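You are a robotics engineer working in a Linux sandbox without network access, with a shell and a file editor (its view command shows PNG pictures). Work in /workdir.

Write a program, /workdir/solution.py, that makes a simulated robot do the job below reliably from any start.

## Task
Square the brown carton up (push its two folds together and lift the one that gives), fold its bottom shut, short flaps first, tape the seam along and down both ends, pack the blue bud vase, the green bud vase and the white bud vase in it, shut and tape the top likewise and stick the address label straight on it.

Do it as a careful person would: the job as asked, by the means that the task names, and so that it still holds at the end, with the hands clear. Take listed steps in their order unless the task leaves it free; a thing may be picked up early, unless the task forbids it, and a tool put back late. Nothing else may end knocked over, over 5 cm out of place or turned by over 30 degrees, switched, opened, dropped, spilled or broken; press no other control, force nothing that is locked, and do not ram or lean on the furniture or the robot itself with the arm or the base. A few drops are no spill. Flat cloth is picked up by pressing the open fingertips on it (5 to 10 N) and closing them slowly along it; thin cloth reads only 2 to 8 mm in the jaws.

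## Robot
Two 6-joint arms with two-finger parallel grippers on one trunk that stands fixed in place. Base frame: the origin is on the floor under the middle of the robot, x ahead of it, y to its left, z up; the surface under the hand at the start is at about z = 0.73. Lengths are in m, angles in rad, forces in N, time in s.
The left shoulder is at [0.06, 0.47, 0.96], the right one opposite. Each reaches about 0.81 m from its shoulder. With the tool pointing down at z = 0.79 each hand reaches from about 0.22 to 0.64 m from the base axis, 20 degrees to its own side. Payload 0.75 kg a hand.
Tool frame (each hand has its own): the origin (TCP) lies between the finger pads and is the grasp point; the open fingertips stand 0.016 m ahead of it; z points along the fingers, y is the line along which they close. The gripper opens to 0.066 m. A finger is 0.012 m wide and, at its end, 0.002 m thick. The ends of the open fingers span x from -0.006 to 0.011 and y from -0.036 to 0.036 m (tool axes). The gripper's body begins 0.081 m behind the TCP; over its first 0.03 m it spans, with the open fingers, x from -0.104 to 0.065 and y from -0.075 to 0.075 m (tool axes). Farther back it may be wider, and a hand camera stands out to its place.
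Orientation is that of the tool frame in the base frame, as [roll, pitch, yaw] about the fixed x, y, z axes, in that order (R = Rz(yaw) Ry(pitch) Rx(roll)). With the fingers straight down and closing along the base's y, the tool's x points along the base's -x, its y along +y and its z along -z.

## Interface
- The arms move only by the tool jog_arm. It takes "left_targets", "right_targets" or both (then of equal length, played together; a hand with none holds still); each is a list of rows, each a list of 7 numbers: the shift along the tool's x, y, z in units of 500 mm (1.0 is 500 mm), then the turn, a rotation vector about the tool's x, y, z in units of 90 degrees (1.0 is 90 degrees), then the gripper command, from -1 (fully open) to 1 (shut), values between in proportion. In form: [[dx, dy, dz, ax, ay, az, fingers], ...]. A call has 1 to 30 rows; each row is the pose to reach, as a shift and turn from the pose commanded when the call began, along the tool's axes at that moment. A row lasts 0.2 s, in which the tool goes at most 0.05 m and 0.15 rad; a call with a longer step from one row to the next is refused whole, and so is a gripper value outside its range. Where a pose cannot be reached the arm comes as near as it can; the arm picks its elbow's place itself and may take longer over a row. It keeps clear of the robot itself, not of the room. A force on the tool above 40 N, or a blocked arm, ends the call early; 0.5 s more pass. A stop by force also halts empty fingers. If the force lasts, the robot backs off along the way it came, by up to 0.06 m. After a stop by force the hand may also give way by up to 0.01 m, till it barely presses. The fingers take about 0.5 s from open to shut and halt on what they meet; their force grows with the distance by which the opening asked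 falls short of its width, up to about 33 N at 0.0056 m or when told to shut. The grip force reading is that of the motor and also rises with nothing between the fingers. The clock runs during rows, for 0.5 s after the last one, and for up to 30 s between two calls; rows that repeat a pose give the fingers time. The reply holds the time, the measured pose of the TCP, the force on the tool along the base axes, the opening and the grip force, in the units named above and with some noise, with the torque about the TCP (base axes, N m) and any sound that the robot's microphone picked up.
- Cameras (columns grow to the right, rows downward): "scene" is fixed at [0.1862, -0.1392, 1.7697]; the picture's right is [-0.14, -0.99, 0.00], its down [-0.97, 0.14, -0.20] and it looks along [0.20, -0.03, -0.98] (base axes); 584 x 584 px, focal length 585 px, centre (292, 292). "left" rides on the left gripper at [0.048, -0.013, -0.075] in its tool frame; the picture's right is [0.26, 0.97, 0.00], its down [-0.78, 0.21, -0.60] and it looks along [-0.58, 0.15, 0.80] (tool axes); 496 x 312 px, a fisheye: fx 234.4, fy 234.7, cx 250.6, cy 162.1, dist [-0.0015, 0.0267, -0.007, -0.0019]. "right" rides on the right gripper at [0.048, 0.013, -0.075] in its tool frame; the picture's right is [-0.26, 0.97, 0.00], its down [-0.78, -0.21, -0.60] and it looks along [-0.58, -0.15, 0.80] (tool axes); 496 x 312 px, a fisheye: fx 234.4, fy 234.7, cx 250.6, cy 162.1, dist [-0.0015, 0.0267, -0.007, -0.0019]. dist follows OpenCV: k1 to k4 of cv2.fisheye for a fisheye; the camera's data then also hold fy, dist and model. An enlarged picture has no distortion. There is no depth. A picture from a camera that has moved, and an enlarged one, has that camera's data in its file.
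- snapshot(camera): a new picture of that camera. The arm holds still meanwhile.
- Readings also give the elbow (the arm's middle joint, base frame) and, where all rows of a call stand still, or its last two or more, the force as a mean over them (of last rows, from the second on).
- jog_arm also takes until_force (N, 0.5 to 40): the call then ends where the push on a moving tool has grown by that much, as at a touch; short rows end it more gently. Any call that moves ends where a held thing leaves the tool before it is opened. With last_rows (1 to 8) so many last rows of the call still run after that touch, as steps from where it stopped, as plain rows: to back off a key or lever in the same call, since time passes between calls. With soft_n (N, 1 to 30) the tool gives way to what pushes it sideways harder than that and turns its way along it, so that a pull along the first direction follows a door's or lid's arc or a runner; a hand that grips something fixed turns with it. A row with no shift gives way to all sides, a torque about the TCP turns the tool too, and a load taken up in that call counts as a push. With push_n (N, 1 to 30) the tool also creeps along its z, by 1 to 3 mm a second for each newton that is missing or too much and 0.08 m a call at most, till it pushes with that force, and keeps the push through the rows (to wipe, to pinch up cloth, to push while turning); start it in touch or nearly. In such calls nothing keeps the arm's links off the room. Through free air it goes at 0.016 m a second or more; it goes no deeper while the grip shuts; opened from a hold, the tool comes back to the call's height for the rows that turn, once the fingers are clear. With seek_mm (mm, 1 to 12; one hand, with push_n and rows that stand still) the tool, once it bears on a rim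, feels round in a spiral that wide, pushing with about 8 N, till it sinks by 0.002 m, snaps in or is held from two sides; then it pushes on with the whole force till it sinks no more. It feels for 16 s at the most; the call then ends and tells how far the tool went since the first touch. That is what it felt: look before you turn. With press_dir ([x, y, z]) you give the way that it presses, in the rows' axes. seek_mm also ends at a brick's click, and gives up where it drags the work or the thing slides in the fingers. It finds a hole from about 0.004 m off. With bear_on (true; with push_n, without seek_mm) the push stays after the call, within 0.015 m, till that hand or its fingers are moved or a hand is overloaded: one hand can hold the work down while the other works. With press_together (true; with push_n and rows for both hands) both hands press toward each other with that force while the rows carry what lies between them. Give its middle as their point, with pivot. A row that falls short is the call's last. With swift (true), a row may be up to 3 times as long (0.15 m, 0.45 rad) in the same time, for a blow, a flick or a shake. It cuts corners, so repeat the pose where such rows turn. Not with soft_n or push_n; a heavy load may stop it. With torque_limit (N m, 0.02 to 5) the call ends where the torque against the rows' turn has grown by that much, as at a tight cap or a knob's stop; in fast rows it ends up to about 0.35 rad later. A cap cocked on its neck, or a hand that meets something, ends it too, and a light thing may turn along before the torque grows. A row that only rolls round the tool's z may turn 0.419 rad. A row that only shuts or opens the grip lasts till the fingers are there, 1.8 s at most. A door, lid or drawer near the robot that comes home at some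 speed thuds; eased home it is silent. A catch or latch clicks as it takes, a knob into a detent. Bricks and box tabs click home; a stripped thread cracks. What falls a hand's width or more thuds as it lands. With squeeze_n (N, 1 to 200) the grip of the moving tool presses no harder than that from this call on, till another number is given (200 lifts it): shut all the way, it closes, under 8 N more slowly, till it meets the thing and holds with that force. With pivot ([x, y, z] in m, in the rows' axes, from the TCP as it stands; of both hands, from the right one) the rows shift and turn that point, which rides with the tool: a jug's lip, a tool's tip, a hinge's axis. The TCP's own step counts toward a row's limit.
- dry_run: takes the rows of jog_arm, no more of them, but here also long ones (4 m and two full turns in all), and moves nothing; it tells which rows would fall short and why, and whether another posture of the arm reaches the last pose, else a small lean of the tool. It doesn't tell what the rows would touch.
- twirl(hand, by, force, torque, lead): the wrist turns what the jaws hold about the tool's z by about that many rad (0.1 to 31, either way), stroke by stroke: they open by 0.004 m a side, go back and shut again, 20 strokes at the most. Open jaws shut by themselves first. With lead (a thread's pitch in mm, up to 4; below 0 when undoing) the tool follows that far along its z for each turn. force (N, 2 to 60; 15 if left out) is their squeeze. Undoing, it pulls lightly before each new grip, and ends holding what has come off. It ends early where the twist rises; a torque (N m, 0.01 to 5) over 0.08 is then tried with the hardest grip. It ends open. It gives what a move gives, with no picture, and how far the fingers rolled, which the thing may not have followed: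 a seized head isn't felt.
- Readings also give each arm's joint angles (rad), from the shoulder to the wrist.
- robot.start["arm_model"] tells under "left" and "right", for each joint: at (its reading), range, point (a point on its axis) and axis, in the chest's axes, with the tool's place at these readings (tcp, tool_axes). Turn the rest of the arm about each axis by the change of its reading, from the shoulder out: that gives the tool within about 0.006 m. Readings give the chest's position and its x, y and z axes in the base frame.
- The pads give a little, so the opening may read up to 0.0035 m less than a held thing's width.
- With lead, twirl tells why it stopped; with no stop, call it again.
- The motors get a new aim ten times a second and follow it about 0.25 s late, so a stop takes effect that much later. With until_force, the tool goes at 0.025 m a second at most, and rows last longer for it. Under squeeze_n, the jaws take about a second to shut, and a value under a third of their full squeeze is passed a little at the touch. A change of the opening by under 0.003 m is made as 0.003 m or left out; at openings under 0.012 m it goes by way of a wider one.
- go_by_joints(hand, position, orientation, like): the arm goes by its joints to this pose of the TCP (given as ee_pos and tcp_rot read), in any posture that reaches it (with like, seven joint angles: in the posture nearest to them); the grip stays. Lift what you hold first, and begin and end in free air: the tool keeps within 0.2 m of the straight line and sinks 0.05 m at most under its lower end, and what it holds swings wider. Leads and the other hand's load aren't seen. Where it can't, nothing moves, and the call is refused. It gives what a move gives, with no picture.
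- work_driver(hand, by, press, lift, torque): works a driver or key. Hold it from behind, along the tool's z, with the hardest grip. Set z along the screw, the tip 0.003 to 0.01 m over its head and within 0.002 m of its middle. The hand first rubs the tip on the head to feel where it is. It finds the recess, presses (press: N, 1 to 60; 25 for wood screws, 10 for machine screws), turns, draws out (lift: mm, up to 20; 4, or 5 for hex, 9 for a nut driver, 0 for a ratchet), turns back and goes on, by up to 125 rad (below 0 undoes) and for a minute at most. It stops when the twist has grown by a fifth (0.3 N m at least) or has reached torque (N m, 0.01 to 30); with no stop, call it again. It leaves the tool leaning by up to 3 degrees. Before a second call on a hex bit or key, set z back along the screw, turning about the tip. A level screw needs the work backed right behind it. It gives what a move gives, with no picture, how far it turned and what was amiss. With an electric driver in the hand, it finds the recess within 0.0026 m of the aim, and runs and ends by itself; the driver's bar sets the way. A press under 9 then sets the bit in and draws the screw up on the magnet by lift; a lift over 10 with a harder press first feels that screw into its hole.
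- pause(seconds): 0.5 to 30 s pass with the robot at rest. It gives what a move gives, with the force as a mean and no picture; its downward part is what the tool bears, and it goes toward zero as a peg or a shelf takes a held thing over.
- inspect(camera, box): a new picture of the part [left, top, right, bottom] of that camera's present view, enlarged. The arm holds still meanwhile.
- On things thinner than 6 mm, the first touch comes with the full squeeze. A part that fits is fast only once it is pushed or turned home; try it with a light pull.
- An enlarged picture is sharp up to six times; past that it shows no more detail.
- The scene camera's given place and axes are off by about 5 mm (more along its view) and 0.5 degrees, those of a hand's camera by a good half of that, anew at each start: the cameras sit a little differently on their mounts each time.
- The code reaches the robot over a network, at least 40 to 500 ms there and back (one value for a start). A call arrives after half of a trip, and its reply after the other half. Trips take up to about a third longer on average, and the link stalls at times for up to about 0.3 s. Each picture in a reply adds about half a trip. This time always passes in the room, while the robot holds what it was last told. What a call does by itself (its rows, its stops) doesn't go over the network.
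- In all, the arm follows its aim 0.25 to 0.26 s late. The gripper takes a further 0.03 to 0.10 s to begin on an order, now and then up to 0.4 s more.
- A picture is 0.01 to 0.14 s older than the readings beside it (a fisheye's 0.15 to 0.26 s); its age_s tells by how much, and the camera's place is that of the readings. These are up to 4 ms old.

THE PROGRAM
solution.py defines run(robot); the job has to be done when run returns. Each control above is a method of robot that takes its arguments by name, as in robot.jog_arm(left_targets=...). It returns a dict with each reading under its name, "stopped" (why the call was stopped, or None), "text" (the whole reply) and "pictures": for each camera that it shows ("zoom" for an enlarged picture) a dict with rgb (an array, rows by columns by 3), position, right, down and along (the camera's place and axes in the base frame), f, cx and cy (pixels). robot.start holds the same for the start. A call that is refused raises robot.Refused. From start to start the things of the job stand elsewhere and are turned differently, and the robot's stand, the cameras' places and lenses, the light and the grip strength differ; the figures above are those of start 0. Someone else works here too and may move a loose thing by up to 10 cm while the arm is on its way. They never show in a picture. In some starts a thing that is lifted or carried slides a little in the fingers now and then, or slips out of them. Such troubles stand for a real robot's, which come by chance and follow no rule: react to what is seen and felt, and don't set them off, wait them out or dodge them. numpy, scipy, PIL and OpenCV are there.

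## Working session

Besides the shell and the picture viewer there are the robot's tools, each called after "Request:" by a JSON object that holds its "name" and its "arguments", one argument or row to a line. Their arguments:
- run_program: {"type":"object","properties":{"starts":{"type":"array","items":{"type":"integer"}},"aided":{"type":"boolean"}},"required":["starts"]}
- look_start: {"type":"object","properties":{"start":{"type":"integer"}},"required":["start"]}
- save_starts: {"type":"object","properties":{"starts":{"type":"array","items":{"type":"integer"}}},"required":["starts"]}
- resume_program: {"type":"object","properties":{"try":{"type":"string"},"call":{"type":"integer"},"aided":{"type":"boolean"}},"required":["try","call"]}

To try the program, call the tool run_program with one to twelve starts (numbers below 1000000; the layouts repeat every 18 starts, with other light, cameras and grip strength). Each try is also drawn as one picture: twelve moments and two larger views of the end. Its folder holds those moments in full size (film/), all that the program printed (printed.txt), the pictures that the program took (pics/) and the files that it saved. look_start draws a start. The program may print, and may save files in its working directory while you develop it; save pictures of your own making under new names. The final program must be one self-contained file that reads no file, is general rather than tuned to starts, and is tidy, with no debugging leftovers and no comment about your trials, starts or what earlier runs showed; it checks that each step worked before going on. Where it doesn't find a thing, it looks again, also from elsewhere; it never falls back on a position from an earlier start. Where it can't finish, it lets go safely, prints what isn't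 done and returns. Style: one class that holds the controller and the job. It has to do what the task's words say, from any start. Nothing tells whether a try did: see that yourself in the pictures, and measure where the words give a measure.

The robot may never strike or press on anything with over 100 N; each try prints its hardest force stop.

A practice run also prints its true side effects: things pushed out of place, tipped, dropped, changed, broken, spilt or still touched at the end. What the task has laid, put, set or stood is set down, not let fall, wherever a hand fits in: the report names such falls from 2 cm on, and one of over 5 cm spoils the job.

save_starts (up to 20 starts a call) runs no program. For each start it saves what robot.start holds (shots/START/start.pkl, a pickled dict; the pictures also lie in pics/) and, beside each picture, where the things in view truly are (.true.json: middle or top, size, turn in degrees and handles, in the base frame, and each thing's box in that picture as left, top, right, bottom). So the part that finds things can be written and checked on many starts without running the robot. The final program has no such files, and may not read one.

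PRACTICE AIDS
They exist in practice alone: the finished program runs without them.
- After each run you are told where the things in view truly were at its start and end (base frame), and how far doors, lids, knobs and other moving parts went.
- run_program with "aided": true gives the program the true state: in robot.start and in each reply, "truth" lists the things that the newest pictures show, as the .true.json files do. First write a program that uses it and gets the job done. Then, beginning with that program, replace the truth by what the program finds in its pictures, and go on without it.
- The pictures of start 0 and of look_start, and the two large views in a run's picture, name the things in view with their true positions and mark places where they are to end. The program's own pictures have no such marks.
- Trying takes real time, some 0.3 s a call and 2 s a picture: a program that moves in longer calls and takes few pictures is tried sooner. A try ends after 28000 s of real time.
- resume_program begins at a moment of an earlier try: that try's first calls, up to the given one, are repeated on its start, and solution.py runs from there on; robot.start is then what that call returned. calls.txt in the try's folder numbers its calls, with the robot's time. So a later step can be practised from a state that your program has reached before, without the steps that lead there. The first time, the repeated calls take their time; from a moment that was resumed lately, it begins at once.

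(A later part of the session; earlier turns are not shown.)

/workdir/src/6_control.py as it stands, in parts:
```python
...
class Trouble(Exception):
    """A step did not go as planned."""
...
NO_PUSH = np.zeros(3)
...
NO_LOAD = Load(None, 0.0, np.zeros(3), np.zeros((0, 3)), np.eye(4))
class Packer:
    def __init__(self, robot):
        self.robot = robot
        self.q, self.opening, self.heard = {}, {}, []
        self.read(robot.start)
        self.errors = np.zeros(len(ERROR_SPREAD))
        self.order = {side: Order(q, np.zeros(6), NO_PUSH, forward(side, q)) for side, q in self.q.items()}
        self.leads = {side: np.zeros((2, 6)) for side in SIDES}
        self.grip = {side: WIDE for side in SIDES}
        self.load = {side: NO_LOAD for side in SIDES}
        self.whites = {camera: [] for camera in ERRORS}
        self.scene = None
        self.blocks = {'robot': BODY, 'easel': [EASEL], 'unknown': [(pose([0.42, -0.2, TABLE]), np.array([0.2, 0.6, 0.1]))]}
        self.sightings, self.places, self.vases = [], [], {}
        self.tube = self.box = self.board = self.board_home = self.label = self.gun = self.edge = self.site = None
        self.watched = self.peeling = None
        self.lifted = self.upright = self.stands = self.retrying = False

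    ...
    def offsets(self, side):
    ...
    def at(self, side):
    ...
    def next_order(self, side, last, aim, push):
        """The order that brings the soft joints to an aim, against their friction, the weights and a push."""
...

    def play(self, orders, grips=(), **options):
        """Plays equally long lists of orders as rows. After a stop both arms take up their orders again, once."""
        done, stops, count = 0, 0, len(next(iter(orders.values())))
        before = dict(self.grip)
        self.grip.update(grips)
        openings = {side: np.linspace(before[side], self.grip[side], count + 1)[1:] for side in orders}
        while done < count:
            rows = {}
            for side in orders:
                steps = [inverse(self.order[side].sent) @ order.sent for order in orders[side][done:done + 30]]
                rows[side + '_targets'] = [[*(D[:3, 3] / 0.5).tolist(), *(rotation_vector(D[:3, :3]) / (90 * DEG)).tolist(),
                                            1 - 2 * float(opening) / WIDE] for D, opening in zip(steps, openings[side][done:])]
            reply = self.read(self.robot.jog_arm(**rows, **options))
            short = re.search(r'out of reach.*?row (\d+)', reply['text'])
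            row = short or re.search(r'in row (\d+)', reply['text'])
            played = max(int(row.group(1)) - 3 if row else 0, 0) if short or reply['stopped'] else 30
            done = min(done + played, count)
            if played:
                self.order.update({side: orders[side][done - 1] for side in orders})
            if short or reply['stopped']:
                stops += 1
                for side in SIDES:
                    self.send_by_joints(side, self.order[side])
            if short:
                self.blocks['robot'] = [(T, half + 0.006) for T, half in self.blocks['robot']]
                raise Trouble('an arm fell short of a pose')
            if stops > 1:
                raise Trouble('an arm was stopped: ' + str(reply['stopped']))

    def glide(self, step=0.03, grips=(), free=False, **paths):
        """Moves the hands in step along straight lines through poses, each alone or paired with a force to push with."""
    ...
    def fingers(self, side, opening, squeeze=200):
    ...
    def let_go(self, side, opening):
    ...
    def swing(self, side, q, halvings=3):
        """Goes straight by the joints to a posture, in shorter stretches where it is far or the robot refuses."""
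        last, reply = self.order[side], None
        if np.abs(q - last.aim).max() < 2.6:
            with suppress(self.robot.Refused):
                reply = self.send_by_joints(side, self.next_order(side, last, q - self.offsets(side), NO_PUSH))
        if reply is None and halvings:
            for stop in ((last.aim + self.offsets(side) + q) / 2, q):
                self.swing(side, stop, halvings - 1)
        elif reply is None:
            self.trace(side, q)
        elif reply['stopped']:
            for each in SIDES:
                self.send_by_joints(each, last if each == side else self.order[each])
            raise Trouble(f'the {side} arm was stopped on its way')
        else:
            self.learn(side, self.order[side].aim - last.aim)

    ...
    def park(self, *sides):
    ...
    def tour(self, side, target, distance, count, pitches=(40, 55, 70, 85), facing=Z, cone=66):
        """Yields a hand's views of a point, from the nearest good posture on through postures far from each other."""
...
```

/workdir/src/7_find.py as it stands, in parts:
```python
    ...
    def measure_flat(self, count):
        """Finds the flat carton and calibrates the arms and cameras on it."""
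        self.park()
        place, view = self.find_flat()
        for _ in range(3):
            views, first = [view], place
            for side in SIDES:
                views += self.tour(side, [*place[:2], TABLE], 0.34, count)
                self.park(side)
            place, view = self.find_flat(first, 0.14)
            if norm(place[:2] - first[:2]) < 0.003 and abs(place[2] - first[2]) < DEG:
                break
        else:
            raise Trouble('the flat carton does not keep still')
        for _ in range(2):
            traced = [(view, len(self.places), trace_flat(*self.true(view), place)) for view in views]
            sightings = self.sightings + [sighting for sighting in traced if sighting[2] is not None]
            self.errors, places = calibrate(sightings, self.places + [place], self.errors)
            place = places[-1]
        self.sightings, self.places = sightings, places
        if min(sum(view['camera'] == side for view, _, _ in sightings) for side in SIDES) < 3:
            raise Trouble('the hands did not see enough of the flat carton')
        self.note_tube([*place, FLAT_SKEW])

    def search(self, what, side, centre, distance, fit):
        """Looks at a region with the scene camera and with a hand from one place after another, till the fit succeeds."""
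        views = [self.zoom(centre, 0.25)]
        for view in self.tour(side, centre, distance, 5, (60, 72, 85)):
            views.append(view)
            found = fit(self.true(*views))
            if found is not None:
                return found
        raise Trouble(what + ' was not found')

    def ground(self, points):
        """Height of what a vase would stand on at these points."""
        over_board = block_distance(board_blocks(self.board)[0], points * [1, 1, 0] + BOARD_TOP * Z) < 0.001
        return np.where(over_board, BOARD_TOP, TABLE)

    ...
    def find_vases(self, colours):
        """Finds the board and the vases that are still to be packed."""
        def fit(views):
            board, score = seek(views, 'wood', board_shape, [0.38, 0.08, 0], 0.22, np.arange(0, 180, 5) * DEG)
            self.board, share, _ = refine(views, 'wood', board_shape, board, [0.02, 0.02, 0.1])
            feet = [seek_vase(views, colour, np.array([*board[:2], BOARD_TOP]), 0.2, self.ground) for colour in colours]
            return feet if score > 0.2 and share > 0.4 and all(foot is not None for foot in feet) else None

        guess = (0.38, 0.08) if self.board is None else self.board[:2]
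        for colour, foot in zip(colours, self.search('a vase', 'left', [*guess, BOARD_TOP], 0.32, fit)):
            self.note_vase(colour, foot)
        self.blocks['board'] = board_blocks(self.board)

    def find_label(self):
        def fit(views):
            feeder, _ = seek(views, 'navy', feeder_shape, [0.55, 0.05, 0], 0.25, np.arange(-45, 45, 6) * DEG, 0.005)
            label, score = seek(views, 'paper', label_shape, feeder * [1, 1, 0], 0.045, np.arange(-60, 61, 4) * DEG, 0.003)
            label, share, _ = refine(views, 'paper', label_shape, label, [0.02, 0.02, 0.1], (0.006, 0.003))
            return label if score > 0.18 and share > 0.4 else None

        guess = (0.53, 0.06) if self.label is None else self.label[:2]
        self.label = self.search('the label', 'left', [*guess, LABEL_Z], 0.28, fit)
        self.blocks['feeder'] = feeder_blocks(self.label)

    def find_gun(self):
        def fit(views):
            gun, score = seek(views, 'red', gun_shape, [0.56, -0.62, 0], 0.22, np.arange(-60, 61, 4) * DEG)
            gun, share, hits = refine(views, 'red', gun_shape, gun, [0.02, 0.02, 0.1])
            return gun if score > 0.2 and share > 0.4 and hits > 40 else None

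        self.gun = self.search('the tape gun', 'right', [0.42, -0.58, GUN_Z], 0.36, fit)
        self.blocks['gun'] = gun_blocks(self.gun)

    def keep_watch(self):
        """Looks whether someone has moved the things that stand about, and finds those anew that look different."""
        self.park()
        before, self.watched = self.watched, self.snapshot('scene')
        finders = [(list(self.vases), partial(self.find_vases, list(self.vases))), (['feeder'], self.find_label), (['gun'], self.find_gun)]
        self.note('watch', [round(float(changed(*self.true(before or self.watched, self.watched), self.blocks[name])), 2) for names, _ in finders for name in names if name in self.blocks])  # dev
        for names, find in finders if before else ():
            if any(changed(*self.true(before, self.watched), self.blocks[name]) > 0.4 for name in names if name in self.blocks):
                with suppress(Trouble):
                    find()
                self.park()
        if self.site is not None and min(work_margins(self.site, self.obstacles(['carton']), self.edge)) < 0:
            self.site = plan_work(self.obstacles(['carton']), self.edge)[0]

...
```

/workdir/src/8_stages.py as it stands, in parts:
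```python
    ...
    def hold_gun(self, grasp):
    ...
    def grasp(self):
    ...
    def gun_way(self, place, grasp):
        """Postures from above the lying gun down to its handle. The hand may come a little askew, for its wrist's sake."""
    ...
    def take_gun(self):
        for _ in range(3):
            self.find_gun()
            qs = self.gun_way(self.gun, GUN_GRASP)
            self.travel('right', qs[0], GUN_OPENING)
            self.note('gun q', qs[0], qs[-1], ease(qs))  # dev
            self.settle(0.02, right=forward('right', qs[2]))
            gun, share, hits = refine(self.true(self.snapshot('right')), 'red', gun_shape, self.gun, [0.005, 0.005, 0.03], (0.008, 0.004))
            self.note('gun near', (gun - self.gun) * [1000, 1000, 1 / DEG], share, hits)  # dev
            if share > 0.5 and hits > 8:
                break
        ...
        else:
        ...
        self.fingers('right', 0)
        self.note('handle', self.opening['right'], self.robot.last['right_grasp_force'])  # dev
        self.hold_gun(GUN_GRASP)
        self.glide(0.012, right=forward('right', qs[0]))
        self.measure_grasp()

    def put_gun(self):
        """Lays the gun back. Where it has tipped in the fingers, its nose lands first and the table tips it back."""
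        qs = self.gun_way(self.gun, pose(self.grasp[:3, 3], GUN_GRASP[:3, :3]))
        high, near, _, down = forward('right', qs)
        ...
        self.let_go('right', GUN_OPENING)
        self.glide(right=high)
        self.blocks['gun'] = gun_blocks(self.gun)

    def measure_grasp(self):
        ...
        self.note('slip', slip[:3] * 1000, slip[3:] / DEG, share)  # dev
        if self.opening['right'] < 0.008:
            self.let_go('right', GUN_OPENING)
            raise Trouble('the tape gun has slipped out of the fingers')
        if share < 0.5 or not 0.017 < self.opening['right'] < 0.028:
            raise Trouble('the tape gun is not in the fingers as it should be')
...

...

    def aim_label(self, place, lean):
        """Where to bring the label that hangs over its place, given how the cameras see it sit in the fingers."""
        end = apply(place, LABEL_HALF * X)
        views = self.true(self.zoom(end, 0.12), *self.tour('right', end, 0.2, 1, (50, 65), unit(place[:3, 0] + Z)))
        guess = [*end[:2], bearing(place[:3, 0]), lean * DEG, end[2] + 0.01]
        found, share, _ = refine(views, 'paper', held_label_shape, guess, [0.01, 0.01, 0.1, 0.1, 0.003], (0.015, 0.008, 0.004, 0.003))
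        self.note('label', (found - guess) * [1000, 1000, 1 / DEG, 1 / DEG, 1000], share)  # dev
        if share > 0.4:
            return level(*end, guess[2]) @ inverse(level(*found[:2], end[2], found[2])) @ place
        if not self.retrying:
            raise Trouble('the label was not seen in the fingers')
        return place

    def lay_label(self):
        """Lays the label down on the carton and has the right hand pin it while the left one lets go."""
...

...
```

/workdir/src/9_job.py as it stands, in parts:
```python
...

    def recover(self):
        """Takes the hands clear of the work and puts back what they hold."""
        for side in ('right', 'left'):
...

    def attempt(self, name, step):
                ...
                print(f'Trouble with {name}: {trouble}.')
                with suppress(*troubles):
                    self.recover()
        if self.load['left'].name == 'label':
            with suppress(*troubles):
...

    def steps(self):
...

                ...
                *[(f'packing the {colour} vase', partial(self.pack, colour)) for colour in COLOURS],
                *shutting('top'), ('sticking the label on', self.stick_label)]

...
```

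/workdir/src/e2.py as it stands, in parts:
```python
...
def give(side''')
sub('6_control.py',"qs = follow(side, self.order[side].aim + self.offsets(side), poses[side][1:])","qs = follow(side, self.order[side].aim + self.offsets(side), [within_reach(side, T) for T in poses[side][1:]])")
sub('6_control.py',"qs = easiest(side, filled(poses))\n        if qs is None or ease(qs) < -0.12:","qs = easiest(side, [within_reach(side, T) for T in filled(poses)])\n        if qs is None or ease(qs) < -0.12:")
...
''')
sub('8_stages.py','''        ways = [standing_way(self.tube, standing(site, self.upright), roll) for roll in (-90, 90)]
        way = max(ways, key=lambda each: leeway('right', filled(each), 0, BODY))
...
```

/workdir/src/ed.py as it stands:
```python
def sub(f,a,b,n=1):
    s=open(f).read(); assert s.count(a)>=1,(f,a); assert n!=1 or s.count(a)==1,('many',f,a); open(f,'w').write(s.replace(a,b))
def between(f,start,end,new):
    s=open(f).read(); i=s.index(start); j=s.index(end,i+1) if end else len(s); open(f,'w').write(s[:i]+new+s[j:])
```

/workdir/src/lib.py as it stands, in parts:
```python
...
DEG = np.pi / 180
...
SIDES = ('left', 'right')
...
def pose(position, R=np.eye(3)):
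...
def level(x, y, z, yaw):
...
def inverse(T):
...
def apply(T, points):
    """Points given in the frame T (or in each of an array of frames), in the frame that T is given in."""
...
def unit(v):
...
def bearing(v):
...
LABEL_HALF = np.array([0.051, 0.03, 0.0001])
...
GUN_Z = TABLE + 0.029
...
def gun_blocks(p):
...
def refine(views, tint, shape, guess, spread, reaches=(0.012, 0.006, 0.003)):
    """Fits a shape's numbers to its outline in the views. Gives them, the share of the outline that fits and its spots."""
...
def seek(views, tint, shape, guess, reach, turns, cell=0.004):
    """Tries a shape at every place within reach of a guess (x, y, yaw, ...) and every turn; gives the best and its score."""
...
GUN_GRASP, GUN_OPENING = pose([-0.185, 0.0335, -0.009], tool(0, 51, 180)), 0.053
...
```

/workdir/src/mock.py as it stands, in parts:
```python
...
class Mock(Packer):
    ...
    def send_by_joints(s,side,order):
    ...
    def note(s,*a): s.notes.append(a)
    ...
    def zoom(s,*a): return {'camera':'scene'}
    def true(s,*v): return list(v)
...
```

```bash
cd /workdir/src; cat mock.py
```

```text
"""Kinematic mock: ideal physics and perception, checks of reach and clearance."""
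import sys,pickle,time,traceback,collections,os
import numpy as np
import lib
from lib import *
np.set_printoptions(precision=3,suppress=True,linewidth=200)
L=pickle.load(open('/workdir/src/layouts.pkl','rb'))
PAT={'blue':(0.0475,0.043),'green':(-0.0485,0.0355),'white':(0.005,-0.043)}
def outline_pts(solids): 
    P=np.vstack(solids); return np.vstack([P]+[(P+np.roll(P,k,0))/2 for k in(1,2,4)])
def layout(seed):
    r=np.random.default_rng(seed)
    if seed<18:
        l=L[seed]; return dict(flat=l['flat'].copy(),board=l['board'].copy(),label=l['label'].copy(),gun=l['gun'].copy(),vases={c:f.copy() for c,f in l['vases'].items()})
    while True:
        l=L[r.integers(18)]; sh=np.array([r.uniform(-.02,.02),r.uniform(-.025,.025),0])
        j=lambda p,a:p+sh+np.array([r.uniform(-.02,.02),r.uniform(-.02,.02),r.uniform(-a,a)*DEG])
        flat,board,label,gun=j(l['flat'],15),j(l['board'],180),j(l['label'],10),j(l['gun'],10)
        F=apply(level(*flat[:2],TABLE,flat[2]),FLAT_POINTS); B=apply(board_blocks(board)[0][0],grid(np.linspace(-.095,.095,7),np.linspace(-.085,.085,7),[0]))
        if spare(F,board_blocks(board)+feeder_blocks(label)+gun_blocks(gun))<0.015 or spare(B,feeder_blocks(label))<0.008: continue
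        if not(0.32<board[0]<0.43 and -0.03<board[1]<0.2 and 0.36<flat[0]<0.51 and -128*DEG<flat[2]<-44*DEG and 0.47<label[0]<0.61 and -22*DEG<label[2]<33*DEG and -20*DEG<gun[2]<25*DEG and .5<gun[0]<.66 and -.74<gun[1]<-.43): continue
        return dict(flat=flat,board=board,label=label,gun=gun,vases={c:apply(level(*board[:2],BOARD_TOP,board[2]),[*p,0]) for c,p in PAT.items()})
class Refused(Exception): pass
class Robot:
    Refused=Refused
    def __init__(s):
        s.start={'text':''}
        for side,p in(('left',[.345,.08,.981]),('right',[.409,-.291,.981])):
            s.start[side+'_joint angles']=np.insert(postures(side,pose(p,tool(0,90)))[0],2,0); s.start[side+'_opening']=WIDE
class Mock(Packer):
    def __init__(s,seed):
        super().__init__(Robot()); s.W=layout(seed); s.r=np.random.default_rng(seed+1000); s.worst={}; s.notes=[]; s.tag=''; s.troubles=[]; s.rows=0
        s.E=s.r.normal(size=30)*ERROR_SPREAD*0.8
    def jit(s,mm,deg): return np.r_[s.r.uniform(-mm,mm,2)/1000,s.r.uniform(-deg,deg)*DEG]
    def where(s): return '/'.join(f.name for f in traceback.extract_stack() if f.filename.endswith('lib.py') and f.name not in('work','attempt','glide','settle','play','swing','ferry','both','<lambda>'))[-60:]
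    def low(s,key,v):
        if v<s.worst.get(key,(9,))[0]: s.worst[key]=(float(v),s.where())
    def check(s,ways,jog):
        n=max(map(len,ways.values())); Q={side:(np.array(ways[side]) if side in ways else np.tile(s.order[side].aim,(n,1))) for side in SIDES}
        T={side:Q[side]+s.offsets(side) for side in SIDES}
        s.low('arms',arm_gap(T['left'],T['right']).min())
        for side in ways:
            q=Q[side]; s.low('limit',min((q-JOINT_LOW).min(),(JOINT_HIGH-q).min()))
            if jog and n>1: s.low('wrist',np.abs(q[:,4]).min()); s.low('elbow',q[:,2].min()-ELBOW_BEND)
            P=np.vstack([hand_points(side,s.grip[side]),s.load[side].points])
            s.low('body',room(side,q,BODY,hand_points(side,s.grip[side])).min()+0.016); s.low('easel',room(side,T[side],[EASEL],hand_points(side,s.grip[side])).min())
            w=s.where()
            for name,blocks in s.blocks.items():
                if name in('robot','easel','unknown'): continue
                if name=='carton' and(jog and not w.endswith('travel')): continue
                if name=='gun' and('_gun' in w and side=='right'): continue
                if name=='feeder' and 'take_label' in w: continue
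                if (name=='board' or name in COLOURS) and w.endswith('make_room') or name=='board' and 'vase' in w: continue
                if name in COLOURS and name in s.tag and 'vase' in w: continue
                s.low('vase' if name in COLOURS else name,room(side,T[side],blocks,P).min())
    def play(s,orders,grips=(),**o):
        s.grip.update(grips); s.check({side:[x.aim for x in w] for side,w in orders.items()},True); s.rows+=len(next(iter(orders.values())))
        for side,w in orders.items():
            s.order[side]=w[-1]; s.q[side]=w[-1].aim.copy(); s.opening[side]=max(s.grip[side],0.021 if s.load[side].name else 0.003)
        s.heard.append('rip')
    def send_by_joints(s,side,order):
        a=s.order[side].aim; s.check({side:np.linspace(a,order.aim,3+int(np.abs(order.aim-a).max()/0.08))},False)
        s.order[side]=order; s.q[side]=order.aim.copy(); return {'stopped':None}
    def wait(s,t): pass
    def learn(s,*a): pass
    def note(s,*a): s.notes.append(a)
    def rep(s,*a): pass
    def legs(s,v,*a): return v
    def snapshot(s,c): return {'camera':c,'maps':collections.defaultdict(int)}
    def zoom(s,*a): return {'camera':'scene'}
    def true(s,*v): return list(v)
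    def find_flat(s,*a): return s.W['flat'].copy(),{'camera':'scene'}
    def lies_still(s): return True
    def seam_is_taped(s): s.park(); return True
    def measure_grasp(s): pass
    def note_tube(s,t):
        super().note_tube(t)
        if 'drag_flat' in s.where() and 'measure' not in s.where(): s.W['flat']=np.array(t[:3])+s.jit(5,2.5)
    def find_vases(s,colours):
        if s.where().endswith('make_room'):
            way=toward(s.board[2]+[n for n in s.notes if n[0]=='room'][-1][2][0]*np.pi/2)*(0.040-norm(s.board[:2]-s.board_home))
            s.W['board']=s.W['board']+way; s.W['vases']={c:f+way for c,f in s.W['vases'].items()}
        super().find_vases(colours)
    def note_vase(s,c,f): super().note_vase(c,f); s.W['vases'][c]=f
    def fit_box(s,views,guess,*a):
        p=np.array(guess); p[:3]+=s.jit(4,1.5) if len(views)>1 else s.jit(1,.3); return p,0.9
    def attempt(s,name,step): s.tag=name; return super().attempt(name,step)
    def recover(s): s.troubles.append((s.tag,str(sys.exc_info()[1]),'/'.join(f.name for f in traceback.extract_tb(sys.exc_info()[2]))[-70:])); raise StopIteration
M=None
def seek_(views,tint,shape,guess,*a):
    if 'label_turn' in M.where(): return np.array(guess),0.9
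    return np.array({'wood':M.W['board'],'navy':M.W['label'],'paper':M.W['label'],'red':M.W['gun']}.get(tint,guess),float),0.9
def refine_(views,tint,shape,guess,*a):
    p=np.array(guess,float)
    if M.where().endswith('find_tube'): p[:3]+=M.jit(8,4)
    return p,0.9,100
lib.seek,lib.refine=seek_,refine_
lib.seek_vase=lambda v,c,*a:M.W['vases'][c].copy()
lib.vase_below=lambda v,f:f+M.jit(2,0)
lib.changed=lambda *a:0
lib.sample=lambda im,px:np.ones(px.shape[:-1])
lib.project=lambda v,p:p[...,:2]
lib.trace_flat=lambda *a:1
lib.calibrate=lambda si,pl,e:(M.E,pl)
lib.colours_at=lambda v,p:np.exp(M.r.normal(size=(len(p),3))*9)
lib.print=lambda *a:None
LIM=dict(arms=-0.03,limit=0.02,wrist=0.1,elbow=0.25,body=0.01,easel=0.005,vase=0.004,feeder=0.002,gun=0.002,board=-0.001,carton=-0.012)
def one(seed):
    global M
    M=Mock(seed); t=time.time(); 
    try: M.work()
    except StopIteration: pass
    except Exception: M.troubles.append(traceback.format_exc()[-500:])
    return dict(seed=seed,t=time.time()-t,troubles=M.troubles,worst=M.worst,notes=M.notes,site=M.site,rows=M.rows)
if __name__=='__main__':
    from multiprocessing import Pool
    seeds=[x for a in sys.argv[1:] for x in(range(*map(int,a.split(':'))) if ':' in a else[int(a)])]; out=[]
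    for r in Pool(2).imap(one,seeds):
        out.append(r); bad=['%s %.3f %s'%(k,v,w[-44:]) for k,(v,w) in r['worst'].items() if v<LIM[k]]
        if bad or r['troubles']: print(r['seed'],*r['troubles'],*bad,sep=' | ',flush=True)
    pickle.dump(out,open('/workdir/src/mock.pkl','wb'))
    print('n',len(out),'failed',sum(bool(r['troubles']) for r in out),'time %.0f'%np.mean([r['t'] for r in out]),{k:np.percentile([r['worst'][k][0] for r in out if k in r['worst']],[0,10,50]).round(3).tolist() for k in LIM})
```

```bash
cd /workdir/src; export PYTHONPATH=/workdir/src; cp -r /workdir/src /workdir/src_bak6; cat > /tmp/e3.py <<'EOF'
from ed import *
f='6_control.py'
sub(f, """        self.watched = self.peeling = None
""", """        self.watched = self.peeling = self.gun_home = self.fallen = None
""")
sub(f, """    def play(self, orders, grips=(), **options):
""", """    def resume(self):
        \"\"\"After a stop the robot has dropped its commands, so both arms take up their orders again.\"\"\"
        for side in SIDES:
            self.send_by_joints(side, self.order[side])

    def check_loads(self, reply):
        for side, load in self.load.items():
            if f'({side} hand): the held thing left' in reply['text'] or load.mass and self.opening[side] < 0.008:
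                self.load[side], self.fallen = NO_LOAD, apply(self.at(side), load.centre)
                self.order[side] = self.next_order(side, self.order[side], self.q[side], NO_PUSH)
                self.resume()
                raise Trouble(f'the {side} hand has lost its hold')

    def play(self, orders, grips=(), **options):
""")
sub(f, """        \"\"\"Plays equally long lists of orders as rows. After a stop both arms take up their orders again, once.\"\"\"""", """        \"\"\"Plays equally long lists of orders as rows, and goes on once after a stop.\"\"\"""")
sub(f, """            if short or reply['stopped']:
                stops += 1
                for side in SIDES:
                    self.send_by_joints(side, self.order[side])
""", """            self.check_loads(reply)
            if short or reply['stopped']:
                stops += 1
                self.resume()
""")
sub(f, """                reply = self.send_by_joints(side, self.next_order(side, last, q - self.offsets(side), NO_PUSH))
""", """                reply = self.send_by_joints(side, self.next_order(side, last, q - self.offsets(side), NO_PUSH))
                self.check_loads(reply)
""")
sub(f, """            for each in SIDES:
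                self.send_by_joints(each, last if each == side else self.order[each])
""", """            self.order[side] = last
            self.resume()
""")
f='7_find.py'
between(f, "    def search(self, what", "    def ground(", '''    def search(self, what, centre, half, tour, fit):
        """Looks with the scene camera, whose view an arm may block, and then along a hand's tour till the fit succeeds."""
        views = self.true(self.zoom(centre, half))
        for view in tour:
            views += self.true(view)
            for some in (views, views[1:])[:len(views) - 1]:
                found = fit(some)
                if found is not None:
                    return found
        raise Trouble(what + ' was not found')

    def search_table(self, what, side, centre, distance, fit):
        return self.search(what, centre, 0.25, self.tour(side, centre, distance, 5, (60, 72, 85)), fit)

''')
sub(f, "self.search('a vase', 'left'", "self.search_table('a vase', 'left'")
sub(f, "self.search('the label', 'left'", "self.search_table('the label', 'left'")
between(f, "    def find_gun(self):", "    def keep_watch(", '''    def find_gun(self):
        """Finds the tape gun on the right of the table or, if it was not laid back, any way round where it fell."""
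        def fit(views):
            gun, score = seek(views, 'red', gun_shape, [*guess[:2], 0], reach, np.arange(-turn, turn + 1, 4) * DEG)
            gun, share, hits = refine(views, 'red', gun_shape, gun, [0.02, 0.02, 0.1])
            return gun if score > 0.2 and share > 0.4 and hits > 40 else None

        if self.gun_home is None:
            centre, guess, reach, turn = (0.42, -0.58), (0.56, -0.62), 0.22, 60
        else:
            centre, guess, reach, turn = self.fallen, self.fallen, 0.27, 180
        self.gun = self.search_table('the tape gun', 'right', [*centre[:2], GUN_Z], 0.36, fit)
        self.blocks['gun'] = gun_blocks(self.gun)

''')
f='8_stages.py'
sub(f, """        self.hold_gun(GUN_GRASP)
        self.glide(0.012""", """        self.hold_gun(GUN_GRASP)
        self.gun_home = self.gun if self.gun_home is None else self.gun_home
        self.glide(0.012""")
sub(f, "qs = self.gun_way(self.gun, pose(self.grasp[:3, 3], GUN_GRASP[:3, :3]))", "qs = self.gun_way(self.gun_home, pose(self.grasp[:3, 3], GUN_GRASP[:3, :3]))")
sub(f, """        self.glide(right=high)
        self.blocks['gun'] = gun_blocks(self.gun)
""", """        self.gun, self.gun_home, self.blocks['gun'] = self.gun_home, None, gun_blocks(self.gun_home)
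        self.glide(right=high)
""")
sub(f, """        if self.opening['right'] < 0.008:
            self.let_go('right', GUN_OPENING)
            raise Trouble('the tape gun has slipped out of the fingers')
""", "")
between(f, "    def aim_label(self, place, lean):", "    def lay_label(", '''    def aim_label(self, place, lean):
        """Where to bring the label that hangs over its place, given how the cameras see it sit in the fingers."""
        def fit(views):
            found, share, _ = refine(views, 'paper', held_label_shape, guess, [0.01, 0.01, 0.1, 0.1, 0.003], (0.015, 0.008, 0.004, 0.003))
            self.note('label', (found - guess) * [1000, 1000, 1 / DEG, 1 / DEG, 1000], share)  # dev
            return found if share > 0.4 else None

        end = apply(place, LABEL_HALF * X)
        found = guess = [*end[:2], bearing(place[:3, 0]), lean * DEG, end[2] + 0.01]
        with suppress(*[Trouble] * self.retrying):
            found = self.search('the held label', end, 0.12, self.tour('right', end, 0.2, 3, (50, 65), unit(place[:3, 0] + Z)), fit)
        return level(*end, guess[2]) @ inverse(level(*found[:2], end[2], found[2])) @ place

''')
f='9_job.py'
sub(f, """    def recover(self):
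""", """    def return_gun(self):
        if self.gun_home is not None:
            self.take_gun()
            self.put_gun()
        self.park()

    def recover(self):
""")
sub(f, """                with suppress(*troubles):
                    self.recover()
""", """                for _ in range(2):
                    with suppress(*troubles):
                        self.recover()
                        break
""")
sub(f, "('sticking the label on', self.stick_label)]", "('sticking the label on', self.stick_label), ('laying the tape gun back', self.return_gun)]")
EOF
python3 /tmp/e3.py; sed -i 's/if "label_turn"/if "label_turn"/' mock.py; ./mk.sh x/all.py; cat x/all.py; OMP_NUM_THREADS=1 OPENBLAS_NUM_THREADS=1 python3 mock.py 0:6 2>&1 | tail
```

```text
def experiment(J):
    J.work()
Traceback (most recent call last):
  File "/workdir/src/mock.py", line 4, in <module>
    import lib
  File "/workdir/src/lib.py", line 12, in <module>
    import cv2
ModuleNotFoundError: No module named 'cv2'
```

```bash
cd /workdir/src; OMP_NUM_THREADS=1 OPENBLAS_NUM_THREADS=1 python3 mock.py 0:6 2>&1 | tail
```

```text
    result = _quantile(arr,
                       quantiles=q,
    ...<2 lines>...
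                       out=out,
                       weights=wgt)
    slices_having_nans = np.isnan(arr[-1, ...])
                                  ~~~^^^^^^^^^
IndexError: index -1 is out of bounds for axis 0 with size 0
```

```bash
cd /workdir/src; sed -i "s/return {'stopped':None}/return {'stopped':None,'text':''}/" mock.py; OMP_NUM_THREADS=1 OPENBLAS_NUM_THREADS=1 python3 mock.py 0:6 2>&1 | head -20 | cut -c1-400
```

```text
0 |                                       ~~~~~~~~~~~~~~~^^^^^^^^^^^
  File "/workdir/src/lib.py", line 2315, in attempt
    step()
    ~~~~^^
  File "/workdir/src/lib.py", line 2240, in shut_and_tape
    self.take_gun()
    ~~~~~~~~~~~~~^^
  File "/workdir/src/lib.py", line 1834, in take_gun
    self.note('handle', self.opening['right'], self.robot.last['right_grasp_force'])  # dev
                                               ^^^^^^^^^^^^^^^
AttributeError: 'Robot' object has no attribute 'last'

1 |                                       ~~~~~~~~~~~~~~~^^^^^^^^^^^
  File "/workdir/src/lib.py", line 2315, in attempt
    step()
    ~~~~^^
  File "/workdir/src/lib.py", line 2240, in shut_and_tape
    self.take_gun()
    ~~~~~~~~~~~~~^^
  File "/workdir/src/lib.py", line 1834, in take_gun
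```

```bash
cd /workdir/src; sed -i "s/^    Refused=Refused/    Refused=Refused; last=collections.defaultdict(int)/" mock.py; OMP_NUM_THREADS=1 OPENBLAS_NUM_THREADS=1 python3 mock.py 0:6 2>&1 | head -20 | cut -c1-400
```

```text
5 | feeder 0.001 square/open_carton
n 6 failed 0 time 14 {'arms': [-0.018, -0.018, -0.018], 'limit': [0.085, 0.09, 0.112], 'wrist': [0.191, 0.195, 0.223], 'elbow': [0.318, 0.319, 0.437], 'body': [0.023, 0.028, 0.038], 'easel': [0.039, 0.043, 0.055], 'vase': [0.006, 0.008, 0.014], 'feeder': [0.001, 0.015, 0.03], 'gun': [0.009, 0.011, 0.024], 'board': [0.004, 0.004, 0.004], 'carton': [0.003, 0.005, 0.006]}
```

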